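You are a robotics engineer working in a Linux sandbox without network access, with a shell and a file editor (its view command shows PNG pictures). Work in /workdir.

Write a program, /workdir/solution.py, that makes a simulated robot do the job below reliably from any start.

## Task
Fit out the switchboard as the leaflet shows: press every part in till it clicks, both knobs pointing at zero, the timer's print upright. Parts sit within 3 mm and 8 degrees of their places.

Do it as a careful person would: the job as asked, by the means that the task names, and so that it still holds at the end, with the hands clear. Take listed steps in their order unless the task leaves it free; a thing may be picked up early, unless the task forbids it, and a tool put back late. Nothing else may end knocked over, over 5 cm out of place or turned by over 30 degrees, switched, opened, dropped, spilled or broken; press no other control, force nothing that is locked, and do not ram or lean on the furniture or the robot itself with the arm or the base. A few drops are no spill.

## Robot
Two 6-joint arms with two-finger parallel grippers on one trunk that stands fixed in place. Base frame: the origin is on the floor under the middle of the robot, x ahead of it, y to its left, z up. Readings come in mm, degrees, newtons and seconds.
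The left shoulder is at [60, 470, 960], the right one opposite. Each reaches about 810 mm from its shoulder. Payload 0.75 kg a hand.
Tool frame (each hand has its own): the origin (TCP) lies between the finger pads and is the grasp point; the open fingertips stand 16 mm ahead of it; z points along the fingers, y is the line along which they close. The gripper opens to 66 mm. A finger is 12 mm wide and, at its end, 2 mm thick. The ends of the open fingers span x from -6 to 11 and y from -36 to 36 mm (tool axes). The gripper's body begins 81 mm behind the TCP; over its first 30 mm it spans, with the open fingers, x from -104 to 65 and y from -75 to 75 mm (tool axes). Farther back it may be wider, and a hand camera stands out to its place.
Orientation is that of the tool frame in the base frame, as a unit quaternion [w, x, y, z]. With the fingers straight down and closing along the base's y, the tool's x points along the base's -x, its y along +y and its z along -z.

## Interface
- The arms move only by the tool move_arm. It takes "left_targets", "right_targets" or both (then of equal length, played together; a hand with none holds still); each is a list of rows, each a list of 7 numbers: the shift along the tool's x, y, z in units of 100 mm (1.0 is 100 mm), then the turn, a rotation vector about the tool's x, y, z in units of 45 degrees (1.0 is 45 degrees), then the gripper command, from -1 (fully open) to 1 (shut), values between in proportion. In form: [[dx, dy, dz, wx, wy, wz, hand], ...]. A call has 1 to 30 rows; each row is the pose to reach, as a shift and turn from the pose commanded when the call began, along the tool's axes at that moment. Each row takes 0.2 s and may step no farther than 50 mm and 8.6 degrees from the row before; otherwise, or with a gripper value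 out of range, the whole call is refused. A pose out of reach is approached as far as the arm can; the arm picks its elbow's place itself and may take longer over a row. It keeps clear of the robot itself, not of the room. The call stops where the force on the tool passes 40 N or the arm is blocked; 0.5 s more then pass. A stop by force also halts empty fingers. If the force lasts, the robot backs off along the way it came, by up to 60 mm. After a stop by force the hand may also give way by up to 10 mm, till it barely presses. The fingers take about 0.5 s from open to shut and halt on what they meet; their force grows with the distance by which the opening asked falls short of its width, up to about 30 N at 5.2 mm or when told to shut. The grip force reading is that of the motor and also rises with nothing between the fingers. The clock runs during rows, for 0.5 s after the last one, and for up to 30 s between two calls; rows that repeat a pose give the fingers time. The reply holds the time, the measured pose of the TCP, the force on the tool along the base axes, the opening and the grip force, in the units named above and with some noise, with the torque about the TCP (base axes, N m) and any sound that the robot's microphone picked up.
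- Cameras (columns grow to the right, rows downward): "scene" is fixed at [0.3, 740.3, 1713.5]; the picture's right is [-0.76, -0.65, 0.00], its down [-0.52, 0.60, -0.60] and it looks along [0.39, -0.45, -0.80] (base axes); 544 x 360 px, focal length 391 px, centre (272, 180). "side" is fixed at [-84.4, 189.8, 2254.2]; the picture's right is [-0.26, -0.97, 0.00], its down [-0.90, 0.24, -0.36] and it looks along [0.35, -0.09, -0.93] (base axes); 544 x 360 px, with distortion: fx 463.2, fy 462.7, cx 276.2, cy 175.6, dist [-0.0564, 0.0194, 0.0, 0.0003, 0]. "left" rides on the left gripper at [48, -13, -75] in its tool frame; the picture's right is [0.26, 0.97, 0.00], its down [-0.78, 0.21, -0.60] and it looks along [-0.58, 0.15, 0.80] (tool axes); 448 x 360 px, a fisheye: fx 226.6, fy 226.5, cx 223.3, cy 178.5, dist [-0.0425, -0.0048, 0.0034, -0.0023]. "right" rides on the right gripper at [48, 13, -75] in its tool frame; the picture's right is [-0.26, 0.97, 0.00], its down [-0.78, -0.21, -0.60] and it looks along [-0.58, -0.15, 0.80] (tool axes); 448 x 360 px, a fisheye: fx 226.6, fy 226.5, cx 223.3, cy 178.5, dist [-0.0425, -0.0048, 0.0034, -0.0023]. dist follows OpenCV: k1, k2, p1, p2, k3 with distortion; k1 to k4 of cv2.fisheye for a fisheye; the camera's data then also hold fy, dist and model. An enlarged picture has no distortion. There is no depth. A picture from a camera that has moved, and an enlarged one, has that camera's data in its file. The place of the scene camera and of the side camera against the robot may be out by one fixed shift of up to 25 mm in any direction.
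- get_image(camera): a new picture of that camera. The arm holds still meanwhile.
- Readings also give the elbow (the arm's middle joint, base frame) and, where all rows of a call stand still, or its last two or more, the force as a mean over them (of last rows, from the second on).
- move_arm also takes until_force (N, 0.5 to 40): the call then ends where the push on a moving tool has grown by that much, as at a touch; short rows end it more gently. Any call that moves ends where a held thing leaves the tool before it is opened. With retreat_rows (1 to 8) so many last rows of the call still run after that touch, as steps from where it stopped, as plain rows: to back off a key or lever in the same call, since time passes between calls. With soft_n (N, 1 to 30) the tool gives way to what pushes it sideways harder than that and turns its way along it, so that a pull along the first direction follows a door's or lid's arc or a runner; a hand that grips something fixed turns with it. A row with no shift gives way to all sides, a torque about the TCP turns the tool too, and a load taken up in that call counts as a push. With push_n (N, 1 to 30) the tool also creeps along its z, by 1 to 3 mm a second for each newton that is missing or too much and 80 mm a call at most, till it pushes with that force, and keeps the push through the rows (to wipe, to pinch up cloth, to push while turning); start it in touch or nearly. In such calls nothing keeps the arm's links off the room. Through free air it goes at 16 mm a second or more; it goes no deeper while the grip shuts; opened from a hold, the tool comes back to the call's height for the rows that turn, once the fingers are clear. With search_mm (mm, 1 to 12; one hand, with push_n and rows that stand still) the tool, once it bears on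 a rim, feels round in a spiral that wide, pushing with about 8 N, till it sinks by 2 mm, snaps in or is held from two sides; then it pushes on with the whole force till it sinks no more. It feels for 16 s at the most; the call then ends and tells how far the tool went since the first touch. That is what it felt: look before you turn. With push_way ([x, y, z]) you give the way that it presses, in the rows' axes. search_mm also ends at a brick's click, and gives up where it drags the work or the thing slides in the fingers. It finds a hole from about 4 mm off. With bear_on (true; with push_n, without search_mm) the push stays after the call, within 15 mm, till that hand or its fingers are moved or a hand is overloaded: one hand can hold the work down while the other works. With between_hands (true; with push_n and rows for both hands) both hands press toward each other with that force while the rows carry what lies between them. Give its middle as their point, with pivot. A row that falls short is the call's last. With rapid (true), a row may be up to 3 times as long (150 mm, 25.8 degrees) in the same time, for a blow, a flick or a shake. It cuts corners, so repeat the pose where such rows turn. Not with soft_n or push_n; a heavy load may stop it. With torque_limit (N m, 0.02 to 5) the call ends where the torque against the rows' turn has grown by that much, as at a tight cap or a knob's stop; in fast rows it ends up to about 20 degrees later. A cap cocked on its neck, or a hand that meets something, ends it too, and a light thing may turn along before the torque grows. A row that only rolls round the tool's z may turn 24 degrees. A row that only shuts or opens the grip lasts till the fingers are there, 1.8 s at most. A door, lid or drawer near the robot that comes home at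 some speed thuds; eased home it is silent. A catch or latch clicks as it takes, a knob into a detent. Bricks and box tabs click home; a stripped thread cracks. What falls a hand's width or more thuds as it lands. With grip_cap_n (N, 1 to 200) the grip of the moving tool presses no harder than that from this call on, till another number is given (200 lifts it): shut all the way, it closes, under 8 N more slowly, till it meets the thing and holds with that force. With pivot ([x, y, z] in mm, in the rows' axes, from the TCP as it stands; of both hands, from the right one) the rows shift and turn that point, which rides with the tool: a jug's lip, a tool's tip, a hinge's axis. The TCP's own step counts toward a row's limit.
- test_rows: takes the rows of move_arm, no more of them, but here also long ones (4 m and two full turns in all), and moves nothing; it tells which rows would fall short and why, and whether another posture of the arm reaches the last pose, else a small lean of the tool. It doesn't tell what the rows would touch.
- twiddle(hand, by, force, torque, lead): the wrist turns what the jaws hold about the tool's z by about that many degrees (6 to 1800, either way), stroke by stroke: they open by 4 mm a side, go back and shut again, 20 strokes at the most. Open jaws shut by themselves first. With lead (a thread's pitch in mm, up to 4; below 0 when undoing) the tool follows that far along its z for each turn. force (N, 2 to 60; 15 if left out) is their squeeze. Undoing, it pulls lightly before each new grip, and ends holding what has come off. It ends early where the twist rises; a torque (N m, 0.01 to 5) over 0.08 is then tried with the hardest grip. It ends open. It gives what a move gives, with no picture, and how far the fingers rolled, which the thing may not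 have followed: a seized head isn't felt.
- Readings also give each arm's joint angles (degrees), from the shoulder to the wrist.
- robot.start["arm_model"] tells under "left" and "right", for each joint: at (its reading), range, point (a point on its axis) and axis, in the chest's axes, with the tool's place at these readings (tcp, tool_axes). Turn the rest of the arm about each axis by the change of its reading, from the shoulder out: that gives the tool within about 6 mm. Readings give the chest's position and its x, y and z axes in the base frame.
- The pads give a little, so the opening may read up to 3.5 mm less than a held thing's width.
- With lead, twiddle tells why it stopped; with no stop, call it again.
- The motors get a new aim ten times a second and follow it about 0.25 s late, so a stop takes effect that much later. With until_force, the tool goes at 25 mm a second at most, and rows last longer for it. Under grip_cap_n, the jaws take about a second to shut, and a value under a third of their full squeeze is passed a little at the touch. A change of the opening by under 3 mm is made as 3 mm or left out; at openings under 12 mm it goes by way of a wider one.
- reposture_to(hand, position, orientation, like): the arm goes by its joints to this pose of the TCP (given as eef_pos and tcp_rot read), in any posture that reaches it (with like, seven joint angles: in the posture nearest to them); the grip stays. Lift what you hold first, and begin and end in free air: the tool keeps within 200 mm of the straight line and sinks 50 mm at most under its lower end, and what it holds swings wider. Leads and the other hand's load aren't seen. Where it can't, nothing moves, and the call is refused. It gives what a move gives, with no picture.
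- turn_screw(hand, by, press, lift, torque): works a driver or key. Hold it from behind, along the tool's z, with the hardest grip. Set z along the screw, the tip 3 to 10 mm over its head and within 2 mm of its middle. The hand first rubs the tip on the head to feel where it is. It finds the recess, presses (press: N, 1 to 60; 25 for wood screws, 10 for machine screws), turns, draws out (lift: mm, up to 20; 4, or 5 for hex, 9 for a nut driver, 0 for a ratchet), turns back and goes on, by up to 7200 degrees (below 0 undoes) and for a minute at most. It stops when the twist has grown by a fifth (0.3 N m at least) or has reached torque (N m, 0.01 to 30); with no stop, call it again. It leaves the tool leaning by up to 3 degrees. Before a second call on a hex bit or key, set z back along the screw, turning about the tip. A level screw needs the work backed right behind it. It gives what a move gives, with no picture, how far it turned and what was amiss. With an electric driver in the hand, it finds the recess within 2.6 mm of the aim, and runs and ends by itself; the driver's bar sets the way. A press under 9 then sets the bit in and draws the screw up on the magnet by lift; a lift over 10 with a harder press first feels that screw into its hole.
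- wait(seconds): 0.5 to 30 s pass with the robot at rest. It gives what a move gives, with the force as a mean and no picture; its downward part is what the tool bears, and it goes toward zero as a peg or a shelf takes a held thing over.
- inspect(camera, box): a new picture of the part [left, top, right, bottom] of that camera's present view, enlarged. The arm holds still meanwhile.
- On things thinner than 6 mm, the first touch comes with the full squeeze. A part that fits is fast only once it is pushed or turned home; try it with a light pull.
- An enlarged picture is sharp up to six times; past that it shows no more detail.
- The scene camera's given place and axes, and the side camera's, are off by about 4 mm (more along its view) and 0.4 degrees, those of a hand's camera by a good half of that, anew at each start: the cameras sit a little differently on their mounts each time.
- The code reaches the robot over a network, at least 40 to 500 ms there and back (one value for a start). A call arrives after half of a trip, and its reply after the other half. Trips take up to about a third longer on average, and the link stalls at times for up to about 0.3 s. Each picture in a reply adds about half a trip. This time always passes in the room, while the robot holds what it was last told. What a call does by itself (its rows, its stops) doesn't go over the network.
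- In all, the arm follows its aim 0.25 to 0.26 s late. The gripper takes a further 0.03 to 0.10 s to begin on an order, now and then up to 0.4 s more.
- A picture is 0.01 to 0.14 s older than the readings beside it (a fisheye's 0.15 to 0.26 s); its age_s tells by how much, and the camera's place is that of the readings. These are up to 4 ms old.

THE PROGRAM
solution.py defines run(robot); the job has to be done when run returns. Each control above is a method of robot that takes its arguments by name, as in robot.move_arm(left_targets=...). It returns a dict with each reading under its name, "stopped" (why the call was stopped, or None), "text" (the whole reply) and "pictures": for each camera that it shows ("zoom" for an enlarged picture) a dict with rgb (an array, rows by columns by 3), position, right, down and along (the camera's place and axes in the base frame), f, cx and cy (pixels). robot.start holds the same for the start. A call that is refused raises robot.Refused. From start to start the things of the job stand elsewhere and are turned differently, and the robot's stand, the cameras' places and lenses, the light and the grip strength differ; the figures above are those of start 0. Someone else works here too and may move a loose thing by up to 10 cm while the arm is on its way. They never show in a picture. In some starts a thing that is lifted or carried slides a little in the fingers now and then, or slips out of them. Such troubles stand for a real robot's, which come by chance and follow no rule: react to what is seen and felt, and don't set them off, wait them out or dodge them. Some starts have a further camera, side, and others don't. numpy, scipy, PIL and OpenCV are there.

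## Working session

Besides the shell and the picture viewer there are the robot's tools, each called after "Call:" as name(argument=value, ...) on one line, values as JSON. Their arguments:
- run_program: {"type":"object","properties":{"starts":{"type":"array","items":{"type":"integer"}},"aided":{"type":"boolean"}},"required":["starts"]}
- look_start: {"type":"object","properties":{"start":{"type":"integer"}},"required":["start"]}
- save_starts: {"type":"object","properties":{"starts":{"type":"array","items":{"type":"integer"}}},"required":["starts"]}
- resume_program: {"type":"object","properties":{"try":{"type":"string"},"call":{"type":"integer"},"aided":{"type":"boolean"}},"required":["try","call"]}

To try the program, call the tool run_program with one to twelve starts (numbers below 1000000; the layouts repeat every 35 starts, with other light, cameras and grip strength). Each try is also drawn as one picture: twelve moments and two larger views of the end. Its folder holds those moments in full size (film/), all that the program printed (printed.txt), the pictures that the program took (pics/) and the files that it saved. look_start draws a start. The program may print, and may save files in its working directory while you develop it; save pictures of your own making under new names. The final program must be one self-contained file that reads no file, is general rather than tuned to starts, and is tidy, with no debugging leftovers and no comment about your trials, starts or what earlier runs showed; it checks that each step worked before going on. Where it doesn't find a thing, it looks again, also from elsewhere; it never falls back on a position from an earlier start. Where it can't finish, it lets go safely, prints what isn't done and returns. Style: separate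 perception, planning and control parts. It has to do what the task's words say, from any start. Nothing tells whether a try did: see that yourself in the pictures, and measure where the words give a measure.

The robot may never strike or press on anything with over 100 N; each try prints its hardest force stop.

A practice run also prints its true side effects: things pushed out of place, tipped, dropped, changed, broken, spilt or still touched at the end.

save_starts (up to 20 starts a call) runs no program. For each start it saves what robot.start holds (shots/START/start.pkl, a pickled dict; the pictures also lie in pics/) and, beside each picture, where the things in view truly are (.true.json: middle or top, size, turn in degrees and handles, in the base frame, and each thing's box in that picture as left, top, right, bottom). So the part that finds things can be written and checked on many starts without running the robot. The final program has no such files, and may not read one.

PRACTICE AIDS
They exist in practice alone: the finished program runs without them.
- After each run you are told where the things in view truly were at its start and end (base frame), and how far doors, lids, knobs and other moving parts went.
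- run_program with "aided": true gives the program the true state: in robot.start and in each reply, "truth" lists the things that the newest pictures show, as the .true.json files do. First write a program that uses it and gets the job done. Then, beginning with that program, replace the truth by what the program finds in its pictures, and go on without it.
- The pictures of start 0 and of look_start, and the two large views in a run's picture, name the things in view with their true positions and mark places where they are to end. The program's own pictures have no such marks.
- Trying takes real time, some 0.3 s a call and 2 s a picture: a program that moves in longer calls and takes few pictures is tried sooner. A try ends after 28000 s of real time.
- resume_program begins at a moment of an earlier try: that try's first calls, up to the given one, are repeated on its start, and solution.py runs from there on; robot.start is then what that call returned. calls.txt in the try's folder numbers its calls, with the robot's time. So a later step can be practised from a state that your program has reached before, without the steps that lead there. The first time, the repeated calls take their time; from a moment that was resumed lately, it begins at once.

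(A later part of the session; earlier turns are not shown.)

```bash
cd /workdir && cat src/g_plan.py
```

```text
# ======================================================================================
# Planning: which arm takes a part how, where it is put down on the way, and the paths.
# ======================================================================================

HOVER = 45.0          # straight up and down over each pick and each place
FINGER_ROOM = 8.0     # between each open finger and the part, when taking it
RELEASE_ROOM = 4.0    # and when letting go


def box_surface(ranges, spacing):
    ticks = [np.linspace(a, b, int(np.ceil((b - a) / spacing)) + 1) for a, b in ranges]
    grid = np.array(list(itertools.product(*ticks)))
    return grid[((grid == grid.min(0)) | (grid == grid.max(0))).any(1)]


BODY_POINTS = np.concatenate([box_surface(ranges, 20) for ranges in GRIPPER_BODY])
# The ways in which the tool may point more or less down
LEANS = np.array([turn("z", toward) @ turn("y", tilt) @ turn("z", roll - toward) @ DOWN for tilt in range(0, 61, 10)
                  for toward in range(0, 360 if tilt else 1, 20) for roll in range(0, 360, 30)])


@functools.lru_cache(None)
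def gripper_points(shut, wide):
    """Points on the gripper, its fingers swept between two openings, and the grade of room that each needs."""
    slices, points, grades = np.array(FINGER)[::-1], [], []
    for z in (16, 11, 5, -2, -10, -19, -29, -39, -52, -66, -80):
        x0, x1, y0, y1 = (np.interp(z, slices[:, 0], slices[:, i]) for i in range(1, 5))
        ring = box_surface(((x0, x1), (shut / 2 + y0, wide / 2 + y1), (z, z)), 6 if z > -15 else 14)
        points += [ring, ring * [1, -1, 1]]
        grades += [0 if z > -15 else 1] * 2 * len(ring)
    return np.concatenate(points + [BODY_POINTS]), np.array(grades + [2] * len(BODY_POINTS))


def tips_down(leans, opening=0):
    """Poses of the tool, leaning in these ways, that have the lowest spot of the fingertips at the origin."""
    tips = gripper_points(opening, opening)[0]
    tips = tips[tips[:, 2] == tips[:, 2].max()]
    heights = leans[:, 2, :3] @ tips.T
    shares = np.exp(-2 * (heights - heights.min(1, keepdims=True)))
    return np.array([lean @ pose(-spot) for lean, spot in zip(leans, shares @ tips / shares.sum(1, keepdims=True))])


class Terrain:
    """The height of everything on the table, widened by several grades of safety room."""

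    ORIGIN, SIZE, CELL = np.array([100, -750]), (450, 750), 2.0
    SIDEWAYS, UPWARD = (2, 6, 10, 20, 40), np.array([1.5, 4, 7, 18, 40])

    def __init__(self, solids):
        height = np.full(self.SIZE, TABLE_HEIGHT, np.float32)
        for solid in sorted(solids, key=lambda corners: corners[:, 2].max()):
            cells = np.round((solid[:, :2] - self.ORIGIN) / self.CELL * 16).astype(np.int32)
            cv2.fillConvexPoly(height, cv2.convexHull(cells[:, ::-1].copy()), float(solid[:, 2].max()), shift=4)
        discs = (cv2.getStructuringElement(cv2.MORPH_ELLIPSE, (r + 1, r + 1)) for r in self.SIDEWAYS)
        self.heights = np.array([cv2.dilate(height, disc) for disc in discs])

    def _cells(self, points):
        return tuple(((points[..., i] - self.ORIGIN[i]) / self.CELL + 0.5).astype(int).clip(0, self.SIZE[i] - 1)
                     for i in range(2))

    def room(self, poses, points, *gradings):
        """For each pose, the least height of the points that ride on it over what their grades ask."""
        points = points @ poses[:, :3, :3].transpose(0, 2, 1) + poses[:, None, :3, 3]
        cells = self._cells(points)
        rooms = [(points[..., 2] - self.heights[(grades, *cells)] - self.UPWARD[grades]).min(1) for grades in gradings]
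        return rooms if len(rooms) > 1 else rooms[0]

    def crowding(self, poses, points):
        """For each pose, a cost that grows as the points that ride on it run short of room; infinite at none."""
        rooms = np.array(self.room(poses, points, 0, 1, 2))
        return np.where(rooms[0] > 0, np.clip(-rooms[1:] / 4, 0, 2).sum(0), np.inf)

    def clearance(self, spots):
        """How far each spot is from the nearest thing on the table."""
        bare = (self.heights[0] <= TABLE_HEIGHT).astype(np.uint8)
        return cv2.distanceTransform(bare, cv2.DIST_L2, 5)[self._cells(spots)] * self.CELL


class Grasp:
    """A way to hold a part: the tool's pose in the part's frame, the part's width there, and how poor a hold it is."""

    def __init__(self, tool, width, cost, wide=None):
        self.tool, self.width, self.cost = tool, width, cost
        self.wide = wide or min(width + 2 * FINGER_ROOM, FULL_OPENING)
        self.loose = min(width + 2 * RELEASE_ROOM, FULL_OPENING)


def finger_gap(shape, tool, opening):
    return shape.distance(apply(tool, gripper_points(opening, opening)[0])).min()


@functools.lru_cache(None)
def grasps_of(kind):
    tilts = (0, 12, 24, 35, 44, 90, 135, 180) if kind.round else (
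        0, 15, 28, 36, 41, 45, 49, 54, 62, 75, 90, 105, 120, 135, 150, 165, 180)
    tilts = {wrap(way * tilt) for tilt in tilts for way in (1, -1)}
    depths = ((11, 0),) if kind is TIMER else ((8.2, -0.3),) * kind.round + ((6.5, 0), (4, 0.3))
    grasps = []
    for (hold, width, cost), tilt, (depth, extra), flip in itertools.product(kind.holds, sorted(tilts), depths, (0, 180)):
        tool = hold @ turn("y", tilt) @ DOWN @ turn("z", flip) @ shift(-2.5, 0, depth - 16)
        if finger_gap(kind.shape, tool, width) > -0.8 and finger_gap(kind.shape, tool, width + 8) > 3:
            grasps.append(Grasp(tool, width, cost + extra))
    return grasps


def posture_cost(linkage, q, slack=3):
    """How awkward some joint angles are: small in the middle of the range, infinite where they won't do."""
    margin = np.minimum(q - linkage.limits[:, 0], linkage.limits[:, 1] - q)
    margin[:, 2] = np.minimum(margin[:, 2], q[:, 2] - 24)
    margin[:, 4] = np.minimum(margin[:, 4], q[:, 4] - 10)
    roll = np.radians(linkage.sense * q[:, 5])
    margin[:, 4] = np.minimum(margin[:, 4], np.interp(np.cos(roll), (-1, 0.6, 0.95), (118, 112, 95)) - q[:, 4])
    cost = (2 * np.exp(-margin / 8)).sum(1) + (q[:, 3] / 120) ** 2 + 5 * np.exp((24 - q[:, 2]) / 4)
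    margin[:, 1] *= 3       # the shoulder may come close to its end, though at a price
    cost += 4 * np.exp(-margin[:, 1].clip(0) / 5)
    return np.where(margin.min(1) > slack, cost, np.inf)


def chord(shape, T):
    """Where the y axis of a pose enters a shape and leaves it; NaN where it misses."""
    y = np.arange(-34, 34.1, 0.25)
    inside = y[shape.distance(apply(T, np.c_[0 * y, y, 0 * y])) < 0]
    return inside[[0, -1]] if len(inside) else np.full(2, np.nan)


def pinches_of(part):
    """The highest places at which the fingers get a hold on a part: (pose with y across it and z up, width)."""
    into = inverse(part.at)
    for hold, aside in itertools.product([part.at @ hold[0] for hold in part.kind.holds], (-8, -4, 0, 4, 8)):
        if abs(hold[2, 1]) < 0.3:
            for up in range(20, -1, -1):
                T = pose(hold[:3, 3]) @ turn("z", heading(hold[:2, 1]) - 90) @ shift(aside, 0, up)
                ends = np.array([chord(part.kind.shape, into @ T @ shift(*near))
                                 for near in ((0, 0, 0), (0, 0, 2.5), (-2.5, 0, 0), (2.5, 0, 0))])
                if np.ptp(ends, axis=0).max() < 0.8:
                    yield T @ shift(0, ends[0].mean(), 0), np.ptp(ends[0])
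                    break


class Move:
    """One part's way in one hand, to the pose put: on its seat, or on the table with stops more moves to go.

    In a rough move the hold is too poor to tell just how the part will lie.  In a drag the
    fingertips only bear on its top.
    """

    def __init__(self, part, seat, side, grasp, put, stops, cost, rough=False, drag=False):
        self.part, self.seat, self.side, self.grasp = part, seat, side, grasp
        self.put, self.stops, self.cost, self.rough, self.drag = put, stops, cost, rough, drag


class Planner:
    STOP_COST = 3.0     # of putting a part down on the way

    def __init__(self, arms, bench):
        self.arms, self.bench = arms, bench
        self.shunned = []       # (side, tool's pose) at which something went wrong

    def arm_costs(self, side, tools):
        """The cost to the arm of coming straight down to each pose."""
        arm = self.arms[side]
        cost = (np.degrees(np.arccos(np.clip(-tools[:, 2, 2], -1, 1))) / 60) ** 2
        cost += np.maximum(*(posture_cost(arm.linkage, arm.joints_for(shift(0, 0, z) @ tools)) for z in (0, HOVER)))
        for other in (tool for other_side, tool in self.shunned if other_side == side):
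            off = np.linalg.norm((tools - other)[:, :3] * [60, 60, 60, 1], axis=(1, 2))
            cost += 4 * np.exp(-(off / 30) ** 2)
        return cost

    def hand_costs(self, side, tools, spans, terrain):
        """The cost of the hand's coming straight down to each pose, its fingers sweeping that span of openings."""
        cost = self.arm_costs(side, tools)
        for span in np.unique(spans[np.isfinite(cost)], axis=0):
            points, grades = gripper_points(*span)
            live = np.flatnonzero(np.isfinite(cost) & (spans == span).all(1))
            for some in np.array_split(live, len(live) // 300 + 1):
                tight, roomy = terrain.room(tools[some], points, grades, grades + (grades > 0))
                cost[some] += np.where(tight > 0, np.clip(-roomy / 12, 0, 1.5), np.inf)
        return cost

    def grip_costs(self, kind, places, terrain, taking, wanted=None):
        """The cost of having a hand on a part, for each place of the part (rows) and each arm and grasp (columns)."""
        grasps, places = grasps_of(kind), np.array(places)
        tools = np.array([grasp.tool for grasp in grasps])
        spans = np.array([(grasp.width, grasp.wide if taking else grasp.loose) for grasp in grasps])
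        heights = np.einsum("pi,gij->pgj", places[:, 2, :3], tools[:, :3, :3])
        level = (heights[..., 2] < -np.cos(np.radians(57))) & (abs(heights[..., 1]) < 0.2)
        costs = np.full((len(places), len(SIDES), len(grasps)), np.inf)
        for i, side in enumerate(SIDES):
            p, g = np.nonzero(level if wanted is None else level & wanted.reshape(len(SIDES), -1)[i])
            costs[p, i, g] = self.hand_costs(side, places[p] @ tools[g], spans[g], terrain)
        return (costs + [grasp.cost for grasp in grasps]).reshape(len(places), -1)

    def take_costs(self, part, terrain):
        return self.grip_costs(part.kind, [part.at], terrain, True)[0]

    def seat_costs(self, kind, seat, terrain):
        """For each arm and grasp, the cost of seating a part, and the part's pose there."""
        goals = self.bench.board @ seat @ turn("z", np.arange(0, 360, kind.period or 15))
        costs = self.grip_costs(kind, shift(0, 0, -1) @ goals, terrain, False)
        return costs.min(0), goals[costs.argmin(0)]

    def reaches(self, spots):
        """How far each spot is from each shoulder (rows)."""
        return np.array([np.linalg.norm(spots - arm.linkage.shoulder[:2], axis=1) for arm in self.arms.values()])

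    def free_spots(self, kind, terrain):
        """Places on the table with room for a part, spread out, the handiest first."""
        grid = np.array(list(itertools.product(*(range(low + 40, high - 39, 10) for low, high in TABLE), [0])))
        spots = apply(self.bench.board, grid)[:, :2]
        room, reaches = terrain.clearance(spots), self.reaches(spots)
        for_one = np.minimum(room, 100) - 0.25 * abs(reaches.min(0) - 400)
        for_both = np.minimum(room, 60) - 0.5 * reaches.max(0)
        chosen, free = [], (room > kind.radius + 8) & (reaches.min(0) < 640)
        for score in itertools.islice(itertools.cycle((for_one, for_both)), 20):
            if free.any():
                chosen.append(spots[np.argmax(np.where(free, score, -np.inf))])
                free &= np.linalg.norm(spots - chosen[-1], axis=1) > 50
        return chosen

    def plan(self, part, seat, terrain, aside=False):
        """The first move on a part's cheapest way to its seat, or None.  With aside it is put down at least once."""
        kind, grasps = part.kind, grasps_of(part.kind)
        take = self.take_costs(part, terrain)
        if not np.isfinite(take).any():
            return None
        onward, puts = self.seat_costs(kind, seat, terrain)

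        def best_move(stops):
            column = np.argmin(take + onward)
            return Move(part, seat, SIDES[column // len(grasps)], grasps[column % len(grasps)], puts[column], stops,
                        take[column] + onward[column])

        moves = [] if aside else [best_move(0)]
        if aside or moves[0].cost > self.STOP_COST + 2:
            places = self.places(kind, kind.stances, terrain)
            unsteady = 1.0 * (kind.round or kind is PORCELAIN_FUSE) * (abs(places[:, 2, 2:3]) < 0.05)
            costs = self.grip_costs(kind, places, terrain, True, np.isfinite(take) | np.isfinite(onward)) + unsteady
            for stops in (1, 2):
                if stops == 2:
                    if min(move.cost for move in moves) < 2 * self.STOP_COST + 4:
                        break
                    costs = self.grip_costs(kind, places, terrain, True) + unsteady
                    onward = (costs + (costs + direct).min(1)[:, None]).min(0) + self.STOP_COST
                direct = onward
                through = costs + (costs + onward).min(1)[:, None] + self.STOP_COST
                onward, puts = through.min(0), places[through.argmin(0)]
                moves.append(best_move(stops))
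        move = min(moves, key=lambda move: move.cost)
        return move if np.isfinite(move.cost) else None

    def pinches(self, part, terrain, least_room):
        """(cost, side, grasp) for taking a part by its top, where there is no room for a proper hold."""
        twist, slant, tilt, flip = np.array(list(itertools.product(
            (0,) if part.kind.round else range(-30, 31, 10), (-12, 0, 12), range(-60, 61, 3), (0, 180)))).T
        leans = turn("z", twist) @ turn("x", slant) @ turn("y", tilt) @ DOWN @ turn("z", flip) @ shift(-2.5, 0, -12.5)
        leans[:, :3, 3] += 1.5 * leans[:, :3, 0] * np.sign(leans[:, 2:3, 0])
        into, options = inverse(part.at), []
        for (hold, width), side in itertools.product(pinches_of(part), SIDES):
            tools = hold @ leans
            tools[:, 2, 3] -= 0.4 * width * abs(tools[:, 2, 1])
            costs = self.arm_costs(side, tools) / 4 + abs(twist) / 15 + abs(slant) / 10
            for wide in np.arange(round(width) + 9, FULL_OPENING + 4, 4).clip(0, FULL_OPENING):
                live = np.flatnonzero(np.isfinite(costs))
                points, grades = gripper_points(wide, wide)
                fingers = points[grades < 2] @ tools[live, :3, :3].transpose(0, 2, 1) + tools[live, None, :3, 3]
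                fits = part.kind.shape.distance(apply(into, fingers)).min(1) > 3.5
                if fits.any():
                    live, rooms = live[fits], self.bench.distance(fingers[fits], part).min(1)
                    costs[live] += terrain.crowding(tools[live], BODY_POINTS) + 8 * np.exp(-rooms / 4)
                    options += [(costs[i], side, Grasp(into @ tools[i], width, 0, wide))
                                for i in live[(rooms > least_room) & np.isfinite(costs[live])]]
                    costs[live] = np.inf
        return sorted(options, key=lambda option: option[0])

    def plan_pinch(self, part, seat, terrain, least_room):
        """A rough move that brings a part out into the open, lying as it does, or None."""
        options = self.pinches(part, terrain, least_room)[:3]
        if not options:
            return None
        places = self.places(part.kind, [pose(axes=part.at[:3, :3])], terrain)
        takes = self.grip_costs(part.kind, places, terrain, True)
        onward = np.minimum((takes + self.seat_costs(part.kind, seat, terrain)[0]).min(1), takes.min(1) + 6)
        for cost, side, grasp in options:
            spans = np.tile((round(grasp.width), grasp.wide), (len(places), 1))
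            costs = self.hand_costs(side, shift(0, 0, 2) @ places @ grasp.tool, spans, terrain) + onward
            if np.isfinite(costs.min()):
                return Move(part, seat, side, grasp, places[np.argmin(costs)], 1, cost + costs.min(), rough=True)
        return None

    def slides(self, part, terrain):
        """For each direction in which a part can slide: the shifts along its way, and how much handier each leaves it."""
        corners = apply(part.at, part.kind.shape.corners)
        least = min(self.bench.distance(corners + (0, 0, 2), part).min(), 4) - 0.5
        for direction in range(0, 360, 10):
            shifts = apply(turn("z", direction), [(length, 0, 0) for length in range(0, 121, 10)])
            spots, on_board = part.middle + shifts, apply(inverse(self.bench.board), part.middle + shifts)
            inside = np.all([np.clip(on_board[:, i], low + 30, high - 30) == on_board[:, i]
                             for i, (low, high) in enumerate(TABLE)], axis=0)
            free = self.bench.distance(corners + (0, 0, 2) + shifts[:, None], part).min(1) > least
            handy = terrain.clearance(spots).clip(0, 60) - 0.7 * self.reaches(spots[:, :2]).min(0).clip(500)
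            count = np.cumprod(free & (inside | ~inside[0])).sum()
            if count > 1:
                yield shifts[:count], handy[:count] - handy[0]

    def plan_drag(self, part, seat, terrain):
        """A drag that brings a part to where it is handier, or None."""
        opening = 14 * part.kind.round      # a round part is steadier between two fingertips
        points = gripper_points(opening, opening)[0]
        core = pose(part.solids()[part.kind.body[0]].mean(0))
        top = core @ shift(0, 0, chord(part.kind.shape, inverse(part.at) @ core @ ON_FLANK[1])[1])
        slides, moves = list(self.slides(part, terrain)), []
        for side in SIDES:
            away = heading((part.middle - self.arms[side].linkage.shoulder)[:2])
            aside, tilt, roll = np.array(list(itertools.product(
                range(-30, 31, 15), range(0, 46, 2), range(0, 360, 180 if opening else 20)))).T
            tools = top @ tips_down(turn("z", away + aside) @ turn("y", -tilt) @ turn("z", roll) @ DOWN, opening)
            costs = self.arm_costs(side, tools) + terrain.crowding(tools, points)
            for tool in tools[np.argsort(costs)[:min(np.isfinite(costs).sum(), 12)]]:
                for shifts, gains in slides:
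                    way = np.array([pose(by) @ tool for by in shifts])
                    costs = np.maximum.accumulate(self.arm_costs(side, way) + terrain.crowding(way, points))
                    costs = np.where(gains > 12, costs - gains / 12 + np.arange(len(way)) / 4, np.inf)
                    moves.append(Move(part, seat, side, Grasp(inverse(part.at) @ tool, opening, 0),
                                      pose(shifts[np.argmin(costs)]) @ part.at, 1, costs.min(), rough=True, drag=True))
        return min((move for move in moves if np.isfinite(move.cost)), key=lambda move: move.cost, default=None)

    def free_poses(self, arm, tools, terrain, grade):
        """Joint angles and cost for each pose of the open hand; the cost is infinite where it has no room."""
        q = arm.joints_for(tools)
        cost = posture_cost(arm.linkage, q)
        live = np.flatnonzero(np.isfinite(cost))
        cost[live[terrain.room(tools[live], gripper_points(FULL_OPENING, FULL_OPENING)[0], grade) < 0]] = np.inf
        return q, cost

    def calibration_poses(self, arm, terrain, count):
        """Joint angles, as unlike each other as can be, at which the hand's camera sees the board."""
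        board = self.bench.board
        tools = np.array([board @ shift(x, arm.outward * y, z) @ turn("x", -arm.outward * inward) @ turn("y", pitch)
                          @ turn("z", roll) @ DOWN for x, y, z, inward, pitch, roll in itertools.product(
                              (-90, -20), (30, 100, 170), (100, 160), (0, 22, 44), (-20, 8), range(-100, 101, 25))])
        q, cost = self.free_poses(arm, tools, terrain, 4)
        way = unit((np.linalg.inv(tools @ arm.calibration.mount(arm.side)) @ board)[:, :3, 3])
        good = (cost < 1.5) & (way[:, 2] > 0.8) & (way[:, 1] < 0.2 * way[:, 2])
        if not good.any():
            return []
        q, chosen = q[good], [np.argmax(way[good, 2])]
        while len(chosen) < count:
            chosen.append(np.argmax(np.linalg.norm(q[:, None] - q[chosen], axis=2).min(1)))
        return [q[chosen[0]]] + sorted(q[chosen[1:]], key=lambda angles: angles[5])

    def viewpoint(self, point, terrain, eyes=(), facing=None):
        """The best (arm, joint angles) for a close look at a point.

        eyes: from where it has been looked at already; facing: the direction of a face that is to be seen.
        """
        tools = pose(point) @ np.concatenate([LEANS[::5] @ shift(0, 0, -distance) for distance in (100, 150, 220)])
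        around = point + np.array([(20, 0, 0), (-20, 0, 0), (0, 20, 0), (0, -20, 0)])
        options = []
        for arm in self.arms.values():
            q, costs = self.free_poses(arm, tools, terrain, 3)
            for i in np.flatnonzero(np.isfinite(costs)):
                eye = (tools[i] @ arm.calibration.mount(arm.side))[:3, 3]
                ray = unit(eye - point)
                cost = costs[i] + ((np.degrees(np.arccos(ray[2])) - 22) / 15) ** 2 + np.linalg.norm(eye - point) / 100
                cost += 6 * self.bench.hides(eye, around).mean()
                cost += sum(4 * np.exp(12 * (ray @ unit(other - point) - 1)) for other in eyes)
                cost += 0 if facing is None else 30 * max(0.5 - ray @ facing, 0)
                options.append((cost, arm, q[i]))
        return min(options, key=lambda option: option[0])[1:] if options else None

    def put_costs(self, arm, places, terrain):
        """The cost of bringing the part in a hand, as it lies in the fingers now, down to each place."""
        spans = np.full((len(places), 2), round(arm.opening) + 1) + (0, 2 * RELEASE_ROOM)
        return self.hand_costs(arm.side, np.array(places) @ inverse(arm.hold), np.minimum(spans, FULL_OPENING), terrain)

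    def places(self, kind, stances, terrain):
        return np.array([resting(kind, *spot, turn("z", angle) @ stance) for spot in self.free_spots(kind, terrain)
                         for stance in stances for angle in range(0, 360, 30 if kind.round else 20)])

    def way_out(self, arm, terrain):
        """A place on the table for the part in a hand, or None: where it came from, or a free one."""
        part, kind = arm.load, arm.load.kind
        came_from = [part.at] * bool(gap(part.at, grounded(kind, part.at))[0] < 1)
        hanging = self.places(kind, [pose(axes=(arm.tool @ arm.hold)[:3, :3])], terrain)
        for places in (came_from, self.places(kind, kind.stances, terrain), hanging):
            costs = self.put_costs(arm, places, terrain) if len(places) else []
            if np.isfinite(costs).any():
                return places[np.argmin(costs)]
        costs = self.arm_costs(arm.side, hanging @ inverse(arm.hold))
        return hanging[np.argmin(costs)] if np.isfinite(costs).any() else None

    def presses(self, point, terrain):
        """The cheapest (arm, tool's pose) that has the shut fingertips on a point, or None."""
        tools = pose(point) @ tips_down(LEANS)
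        costs = np.array([self.hand_costs(side, shift(0, 0, 4) @ tools, np.zeros((len(tools), 2)), terrain)
                          for side in SIDES]) + 3 * (1 + LEANS[:, 2, 2])
        side, lean = np.unravel_index(np.argmin(costs), costs.shape)
        return (self.arms[SIDES[side]], tools[lean]) if np.isfinite(costs.min()) else None

    def route(self, side, start, goal, terrain, opening, load=(), grade=3):
        """Joint angles to pass on the way from start to goal, or None.

        load: points of what the hand holds, in the tool's frame.
        """
        arm = self.arms[side]
        points, _ = gripper_points(round(opening), round(opening))
        points = np.concatenate([points, np.reshape(load, (-1, 3))])

        def room(q):
            return terrain.room(arm.tool_at(q), points, grade)

        def clear(a, b, tight=0.0):
            q = np.linspace(a, b, int(abs(a - b).max() / 2) + 2)
            return np.isfinite(posture_cost(arm.linkage, q[1:], slack=-3)).all() and room(q).min() >= tight

        def exits(q):
            """(cost, way) for ways from q up to where there is room all round."""
            tool = arm.tool_at(q)
            inward = unit((arm.linkage.shoulder - tool[:3, 3]) * [1, 1, 0])
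            close = terrain.room(tool[None], points, 1)[0]
            for back, up in itertools.product((0, 40, 90, 160), (0, 20, 45, 80, 130, 200, 280)):
                n = (back + up) // 25 + 1
                tools = np.array([pose(share * (back * inward + [0, 0, up])) @ tool for share in np.arange(n + 1) / n])
                way = arm.joints_for(tools)
                if (np.isfinite(posture_cost(arm.linkage, way[1:], slack=-3)).all() and room(way[-1:])[0] >= 0
                        and terrain.room(tools, points, 1).min() >= min(close - 1, 0)):
                    yield up + 1.5 * back, list(way[1:]) if up + back else []

        pairs = sorted(itertools.product(exits(start), exits(goal)), key=lambda pair: pair[0][0] + pair[1][0])
        for (_, out), (_, back) in pairs[:250]:
            if clear(([start] + out)[-1], ([goal] + back)[-1]):
                return out + back[::-1] + [goal]
        return None
```

```bash
cd /workdir && cat src/h_arm.py rec.py exp11.py dropdata.py t83.py
```

```text
# ======================================================================================
# Control of one arm.
# ======================================================================================

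class Trouble(Exception):
    """A step didn't work."""


class Arm:
    """One arm.  Joint angles are as read; poses are true ones, by way of the calibration.

    The joints are soft and stick, so the arm keeps book of its aim, the angles last commanded,
    and allows for how far each joint lags behind that.  A stop or an overload changes the aim
    by an unknown amount: the arm is then astray until it has been reset in free air.
    """

    STIFFNESS = np.array([2.0, 4.0, 8.0, 1.3, 1.7, 0.8])    # N m a degree

    def __init__(self, robot, side):
        self.robot, self.side = robot, side
        self.linkage = Linkage(robot.start["arm_model"][side], np.array([0, 0, robot.start["chest position"][2]]))
        self.calibration = None
        self.note(robot.start)
        self.lens = View(robot.start["pictures"][side])
        self.given_mount = inverse(self.read_pose) @ self.lens.pose
        self.outward = np.sign(self.linkage.shoulder[1])
        self.rest = self.linkage.solve(shift(300, 600 * self.outward, 1020) @ turn("z", 30 * self.outward) @ DOWN)
        self.aim, self.astray, self.grip = self.q.copy(), True, -1.0
        self.load = self.hold = None        # the part in the hand, and its pose in the tool's frame
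        self.likeness = None                # how it looked when it was taken
        self.clicked = False

    def note(self, reply):
        w, x, y, z = reply[self.side + "_tcp_rot"]
        self.read_pose = pose(reply[self.side + "_eef_pos"], Rotation.from_quat([x, y, z, w]).as_matrix())
        read = np.array(reply[self.side + "_joint angles"])[self.linkage.turning]
        self.q = self.linkage.sharpen(read, self.read_pose)
        self.opening = reply[self.side + "_opening"]
        self.force = np.array(reply[self.side + "_contact_force"])

    def tool_at(self, q):
        return self.calibration.tool(self.side, q)

    @property
    def tool(self):
        return self.tool_at(self.q)

    def joints_for(self, tool):
        return self.calibration.joints(self.side, tool)

    def miss(self, tool, point=(0, 0, 0)):
        """How far a point of the tool is from where it would be in some pose."""
        return apply(self.tool, point) - apply(tool, point)

    @staticmethod
    def lag(q, way):
        """Where the joints come to rest against their aim, after moving that way."""
        sag = np.array([0, 0.72 + 0.02 * q[1], 0.3, 0, 0.03, 0])
        friction = np.array([0.16, 0.82 + 0.008 * q[1], 0.3, 0.2, 0.15, 0.12])
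        return sag - friction * way

    def lag_down(self, tool, way=1):
        """The lag as the tool comes straight down to a pose, or (way -1) goes straight up from it."""
        q = self.joints_for(tool)
        return self.lag(q, way * np.where(q > self.joints_for(shift(0, 0, 5) @ tool), 1, -1))

    def give(self, tool, point, force):
        """How far the joints give way when a point of the tool exerts a force."""
        J = self.linkage.jacobian(self.linkage.solve(tool), apply(tool, point))
        return np.degrees(force @ J[:3]) / 1000 / self.STIFFNESS

    # ---- Commands

    def command(self, control, aim, **arguments):
        """Use one of the robot's controls to reach an aim, and take in its reply."""
        try:
            reply = control(**arguments)
        except self.robot.Refused as refusal:
            raise Trouble(f"refused: {refusal}") from None
        self.note(reply)
        heard = str(reply.get("heard"))
        if reply.get("heard"): print("      heard", heard)  #DBG
        self.clicked = "pop" not in heard and (self.clicked or "snap" in heard or "click" in heard)
        cut_short = reply["stopped"] or "out of reach" in reply["text"]
        self.aim = self.q - self.lag(self.q, 0) if cut_short else np.array(aim)
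        self.astray |= bool(cut_short) or np.linalg.norm(self.force) > 36
        if cut_short or "leant on" in reply["text"]:
            print("      ", [l for l in reply["text"].split("\n") if "reach" in l or "leant" in l])  #DBG
            raise Trouble(reply["stopped"] or "the arm was hindered")

    def reset(self, q):
        """Go to some joint angles through free air; the aim is then known for sure."""
        tool = self.linkage.forward(q)
        x, y, z, w = Rotation.from_matrix(tool[:3, :3]).as_quat()
        self.command(self.robot.reposture_to, q, hand=self.side, position=tool[:3, 3].tolist(),
                     orientation=[w, x, y, z], like=np.insert(q, 2, 0).tolist())
        self.astray = False

    def send(self, aims):
        """Play one row for each aim."""
        for i in range(0, len(aims), 30):
            back = inverse(self.linkage.forward(self.aim))
            rows = [[*(pose_step(back @ self.linkage.forward(q)) / np.repeat([100, 45], 3)).tolist(), self.grip]
                    for q in aims[i:i + 30]]
            self.command(self.robot.move_arm, aims[i:i + 30][-1], **{self.side + "_targets": rows})

    def play(self, aims, pace=45.0):
        """Go through some aims, with as many rows between them as it takes to keep each within the pace."""
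        if not np.isfinite(aims).all():
            raise Trouble("out of reach")
        rows, last = [], self.aim
        for aim in aims:
            n = 1
            while True:
                part = np.linspace(last, aim, n + 1)
                poses = self.linkage.forward(part)
                steps = np.array([gap(a, b) for a, b in zip(poses, poses[1:])])
                excess = max(steps[:, 0].max() / pace, steps[:, 1].max() / min(8.2, pace / 3))
                if excess <= 1:
                    break
                n = max(n + 1, int(n * excess))
            rows += list(part[1:])
            last = aim
        self.send(rows)

    def set_opening(self, opening):
        """Set the opening for the next move."""
        self.grip = float(np.clip(1 - 2 * opening / FULL_OPENING, -1, 1))

    def move_fingers(self, opening):
        self.set_opening(opening)
        self.send([self.aim] * 2)

    def look(self, point=None, radius=None):
        """A sight from the hand's camera: all that it shows, or enlarged round a point."""
        mount = self.calibration.mount(self.side)
        if point is None:
            picture = self.robot.get_image(camera=self.side)["pictures"][self.side]
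        else:
            seen = apply(inverse(self.tool @ mount), [point])
            size = np.array(self.lens.rgb.shape[1::-1])
            half = np.clip(self.lens.focal[0] * radius / np.linalg.norm(seen), 38, 150)
            middle = np.clip(self.lens.pixels(seen)[0], half, size - half)
            box = [int(edge) for edge in (*(middle - half), *(middle + half))]
            picture = self.robot.inspect(camera=self.side, box=box)["pictures"]["zoom"]
        view = View(picture)
        self.q = self.linkage.sharpen(self.q, view.pose @ inverse(self.given_mount))
        return view, self.tool @ mount, finger_cover(mount, self.opening)

    # ---- Fine moves

    def lower(self, tool, height, lag=None, stage=14):
        """Come straight down to a height over a pose, in short stages.  Tells whether nothing held the tool up."""
        lag = self.lag_down(tool) if lag is None else lag
        start = self.miss(tool)[2]
        stages = np.linspace(start, height, int(abs(start - height) / stage) + 2)
        for above, below in zip(stages, stages[1:]):
            heights = np.interp((0.4, 0.75, 1, 1), (0, 1), (above, below))
            self.play([self.joints_for(shift(0, 0, z) @ tool) - lag for z in heights], 20)
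            if self.miss(tool)[2] > below + (5 if self.force[2] > 10 else 11):
                return False
        return True

    def steady_lag(self, tool):
        """The lag for going on down from close by, which keeps the corrections that have been made to the aim."""
        lag = self.q - self.aim
        lag[1] = min(lag[1], self.lag_down(tool)[1] + 0.2)
        return lag

    def lower_on(self, tool, height):
        return self.lower(tool, height, self.steady_lag(tool))

    def servo(self, tool, within, tries=4):
        """Correct the aim till the tool is within some millimetres of a pose that is close by."""
        q = self.joints_for(tool)
        for _ in range(tries):
            if gap(self.tool, tool)[0] < within or self.force[2] > 18:
                break
            miss = q - self.q
            way = np.sign(miss) * (abs(miss) > 0.08)
            fresh = q - self.lag(q, 0.8 * way)
            aim = self.aim + 0.9 * miss * abs(way)
            aim = np.where((fresh - aim) * way > 0, fresh, aim)
            self.play([np.clip(aim, fresh - 1.2, fresh + 1.2)] * 2)

    def approach(self, tool, height, within):
        """Come straight down to just that height over a pose."""
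        if not self.lower(tool, height + 3):
            raise Trouble("something is in the way")
        self.servo(shift(0, 0, height) @ tool, within)

    def lift(self, height):
        """Go straight up, as far as the arm reaches."""
        tool = self.tool
        aims = self.joints_for(np.array([shift(0, 0, share * height) @ tool for share in (0.1, 0.3, 0.6, 1, 1)]))
        self.play(aims[np.isfinite(posture_cost(self.linkage, aims, slack=-4))] - self.lag_down(tool, -1), 20)
        if self.astray:
            self.reset(self.q - self.lag(self.q, 0))

    def ease(self):
        """Stop pressing on whatever the tool touches."""
        self.play([self.q - self.lag(self.q, 0)] * 2)

    def bear(self, tool, point, force, stir=0.0):
        """Press down with a point of the tool, on the vertical through a pose.

        With stir it is first pushed sideways all round with that force, so that it slips down any slope.
        """
        tool = shift(0, 0, self.miss(tool, point)[2] - 1.5) @ tool
        q = self.joints_for(tool)
        lag = self.lag(q, 0)
        lag[1] = self.lag_down(tool)[1]
        forces = [apply(turn("z", angle), (stir, 0, -force)) for angle in range(0, 720, 60) if stir]
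        self.play([q - lag + self.give(tool, point, np.array(f)) for f in forces + [(0, 0, -force)] * 3])

    def draw(self, tool, point, by, force):
        """Draw a point of the tool along from a pose, pressing down with it; yields its shift after each stretch."""
        last = self.joints_for(tool)
        for share in np.linspace(0, 1, int(np.linalg.norm(by) / 10) + 2)[1:]:
            goal = pose(share * by) @ tool
            q = self.joints_for(goal)
            aim = q - self.lag(q, np.sign(q - last)) + self.give(goal, point, force * (0.4 * unit(by) - (0, 0, 1)))
            self.play([*np.linspace(self.aim, aim, 5)[1:], aim])
            print("    draw", self.miss(goal, point), self.force)  #DBG
            yield self.miss(tool, point)
            last = q

    def rub(self, tool, point, start, width):
        """Set the tool down in a pose and rub a point of it to and fro there; yields its offset after each stroke.

        The strokes are the waist's, which sticks least, and creep away from the shoulder, from start to width,
        so that the shoulder bears down all the while.
        """
        outward = self.linkage.frames(self.linkage.solve(tool))[0][:3, 0]
        axes = np.array([outward, np.cross((0, 0, 1), outward), (0, 0, 1)])
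        self.servo(pose((start, 0, 3) @ axes) @ tool, 1.0)
        print("    over", axes @ self.miss(tool, point))  #DBG
        self.lower_on(pose(start * outward) @ tool, -4.5)
        spot = axes @ self.miss(tool, point)
        print("    down", spot, self.force)  #DBG
        yield spot
        side, drags, bias = 1 if spot[1] < 0 else -1, {1: 1.5, -1: 1.5}, 0.0
        for ahead in np.arange(start, width + 1, 0.65):
            goal = pose((ahead + bias, side * width, spot[2]) @ axes) @ tool
            q = self.joints_for(goal)
            way = np.sign(q - self.joints_for(pose((-1, -5 * side, 0) @ axes) @ goal))
            aim = q - self.lag(q, way) + self.give(goal, point, (0, side * drags[side], -4) @ axes)
            if not np.isfinite(aim).all():
                return
            self.play([*np.linspace(self.aim, aim, 5)[1:], aim])
            spot = axes @ self.miss(tool, point)
            print("    rub %.1f %.1f %.1f" % (ahead, bias, drags[side]), spot, axes @ self.force)  #DBG
            yield spot
            drags[side] = np.clip(drags[side] + 0.4 * (width - side * spot[1]), 0, 4)
            bias, side = np.clip(bias + 0.4 * (ahead - spot[0]), -4, 4), -side


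import pickle as _pk, time as _time, builtins as _bi, traceback as _tb
np.set_printoptions(precision=1, suppress=True, linewidth=200)
_CLOCK=[0]; _TRUTH=[[]]; _D=[]; _N=[0]; _CALLS=[0]
class _Rec:
    def __init__(s,r): s._r=r; s.start=r.start; s.Refused=r.Refused; s.log=[]; _TRUTH[0]=r.start.get('truth',[])
    def __getattr__(s,n):
        def f(**k):
            _CALLS[0]+=1
            try: r=getattr(s._r,n)(**k)
            except s.Refused as e:
                s.log.append((n,'refused',k,str(e),0)); print('REFUSED',n,e); raise
            _CLOCK[0]=r.get('time_s',_CLOCK[0])
            if r.get('pictures'): _TRUTH[0]=r.get('truth',[])
            s.log.append((n,'',k,{a:b for a,b in r.items() if a!='pictures'},0)); return r
        return f
def dbg_error(kind,T):
    ts=[t for t in _TRUTH[0] if kind.name in t['name'].replace('lamp ','')]
    if not ts: return ''
    m=apply(T,kind.middle); t=min(ts,key=lambda t:np.linalg.norm(m-t['centre']))
    return 'err %s tilt %d/%d'%(m-t['centre'],np.degrees(np.arccos(np.clip(T[2,2],-1,1))),t['tilt'])
def dbg_save(name,sight,*things):
    view,cam,cov=sight
    im=np.ascontiguousarray((255*(view.rgb/255)**.7).astype(np.uint8))
    for sh,T in things:
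        m=EdgeMatch(view,sh,inverse(cam)@T,3,cov)
        if m.count:
            near=(m.strength*np.exp(-.5*m.offset**2)).max(1)
            for uv,n in zip(m.uv,near): cv2.circle(im,tuple(np.round(uv*16).astype(int)),14,(0,255,0) if n>.4 else (255,0,0),-1,cv2.LINE_AA,4)
    _N[0]+=1; cv2.putText(im,'%d %s'%(_N[0],name),(4,16),0,.55,(255,255,0),1,cv2.LINE_AA)
    cv2.imwrite('d%03d.jpg'%_N[0],im[...,::-1])
    a=_JOB[0].fitter.busy; b=_JOB[0].bench
    _D.append(dict(n=_N[0],name=name,pic=view._pic,cam=cam,mount=a.calibration.mount(a.side),opening=a.opening,T=[T for _,T in things],B=b.board,L=b.leaflet,truth=_TRUTH[0],call=_CALLS[0],tool=a.tool,hold=a.hold))
    _bi.print('[%d c%d]'%(_N[0],_CALLS[0]),end='',file=_OUT)
_vi=View.__init__
def _vinit(s,p): _vi(s,p); s._pic=p
View.__init__=_vinit
_JOB=[None]; _ji=Job.__init__
def _jinit(s,r): _JOB[0]=s; _ji(s,r)
Job.__init__=_jinit
_run=run
_OUT=open('out.txt','w')
def print(*a,**k): _bi.print(*a,file=_OUT,flush=True)
def run(robot):
    R=_Rec(robot); t0=_time.time()
    try: _run(R)
    except Exception: print(_tb.format_exc()); _bi.print('CRASH',_tb.format_exc()[-300:])
    finally:
        print('calls',_CALLS[0],'robot time',_CLOCK[0],'real %.0f'%(_time.time()-t0),'cpu %.0f'%_time.process_time())
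        _pk.dump((R.start,R.log),open('log.pkl','wb')); _pk.dump(_D,open('D.pkl','wb'))


def run(robot):
    job = Job(robot); f = job.fitter; bench = job.bench
    job.persist(2, job.get_bearings)
    rng = np.random.default_rng(int(abs(robot.start['left_eef_pos'][0]) * 10))
    def pack(arm, s, cam): return dict(pic=s[0]._pic, cam=cam, mount=f.calibration.mount(arm.side), side=arm.side)
    data = [dict(views=[pack(arm, s, s[1]) for arm, q, s in f.bare_board], board=bench.board)]
    others = list(rng.permutation([p for p in bench.parts if 'fuse' not in p.kind.name]))[:3]
    order = list(rng.permutation([p for p in bench.parts if 'fuse' in p.kind.name])) + others
    used = []
    for part in order:
        try:
            move = f.planner.plan(part, job.seat_for(part), f.terrain(part))
            if move is None or not f.pick(move): continue
            arm = f.arms[move.side]
            for _ in range(300):
                xy = rng.uniform((-95, -155), (85, 155))
                att = pose(axes=(arm.tool @ arm.hold)[:3, :3])
                T = shift(0, 0, 40 + rng.uniform(-5, 15)) @ resting(part.kind, *apply(bench.board, [*xy, 0])[:2], turn('z', rng.uniform(-90, 90)) @ turn('y', rng.uniform(-25, 25)) @ att)
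                if all(np.linalg.norm(xy - u) > 75 for u in used) and np.isfinite(f.planner.put_costs(arm, [shift(0, 0, 15) @ T], f.terrain(part))[0]): break
            f.hover(arm, T @ inverse(arm.hold))
            bench.parts.remove(part); arm.load = None
            arm.move_fingers(FULL_OPENING); arm.lift(30)
            views, truth = [], {}
            for a, q, before in (f.bare_board if f.busy.side == 'left' else f.bare_board[::-1]):
                a.set_opening(FULL_OPENING); f.travel(a, q); s = a.look()
                B = fit_shape([s], BOARD, bench.board, (3, 3, 3, 1, 1, 1), (8, 5, 3, 2))[0]
                views.append(pack(a, s, inverse(B) @ s[1]))
                for t in _TRUTH[0]: truth[t['name'], tuple(t['centre'])] = t
            if f.busy.side == 'left': views = views[::-1]
            ts = [t for t in truth.values() if part.kind.name in t['name'].replace('lamp ', '')]
            t = min(ts, key=lambda t: np.linalg.norm(np.array(t['centre'])[:2] - T[:2, 3]))
            used.append(apply(inverse(bench.board), t['centre'])[:2])
            print('DROP', part.kind.name, xy, '->', apply(inverse(bench.board), t['centre']), t['tilt'])
            data.append(dict(views=views, kind=part.kind.name, truth=t, board=bench.board))
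        except Trouble as e:
            print('TROUBLE', e)
            try: job.recover()
            except Trouble: break
    _pk.dump(data, open('drops.pkl', 'wb'))
    f.rest()
import pickle,glob,numpy as np,cv2
from tools import montage
exec(''.join(open(f).read()+'\n' for f in sorted(glob.glob('/workdir/src/[a-z]_*.py'))))
np.set_printoptions(precision=1,suppress=True,linewidth=200)
def sight(v): return View(v['pic']),v['cam'],finger_cover(v['mount'],66)
def cases():
    for d in sorted(glob.glob('/workdir/runs/*/drops.pkl')):
        D=pickle.load(open(d,'rb'))
        for i in range(1,len(D)):
            c=apply(inverse(D[i]['board']),D[i]['truth']['centre'])
            yield dict(name=d.split('/')[-2][-3:]+'.%d'%i,kind=next(k for k in KINDS if k.name==D[i]['kind']),centre=c,tilt=D[i]['truth']['tilt'],before=D[i-1]['views'],after=D[i]['views'],on=c[2]>0,board=D[i]['board'])
from dropdata import *
import time,sys
ims=[]
for n,c in enumerate(cases()):
    if n%2!=int(sys.argv[1]): continue
    pairs=[(sight(b),sight(a)) for b,a in zip(c['before'],c['after'])]
    t=time.time(); spots=changed_spots(pairs)
    print(c['name'],c['kind'].name,'on' if c['on'] else 'OFF',[ (s-c['centre'])[:2] for s in spots[:1]])
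    if not c['on']: continue
    T,q=locate_stray(pairs,c['kind'],spots[0])
    print('      q %.2f'%q,apply(T,c['kind'].middle)-c['centre'],'tilt %d/%d'%(np.degrees(np.arccos(T[2,2])),c['tilt']),'%.0fs'%(time.time()-t))
    c['T']=T; pickle.dump(T,open('v/T_%s.pkl'%c['name'],'wb'))
```

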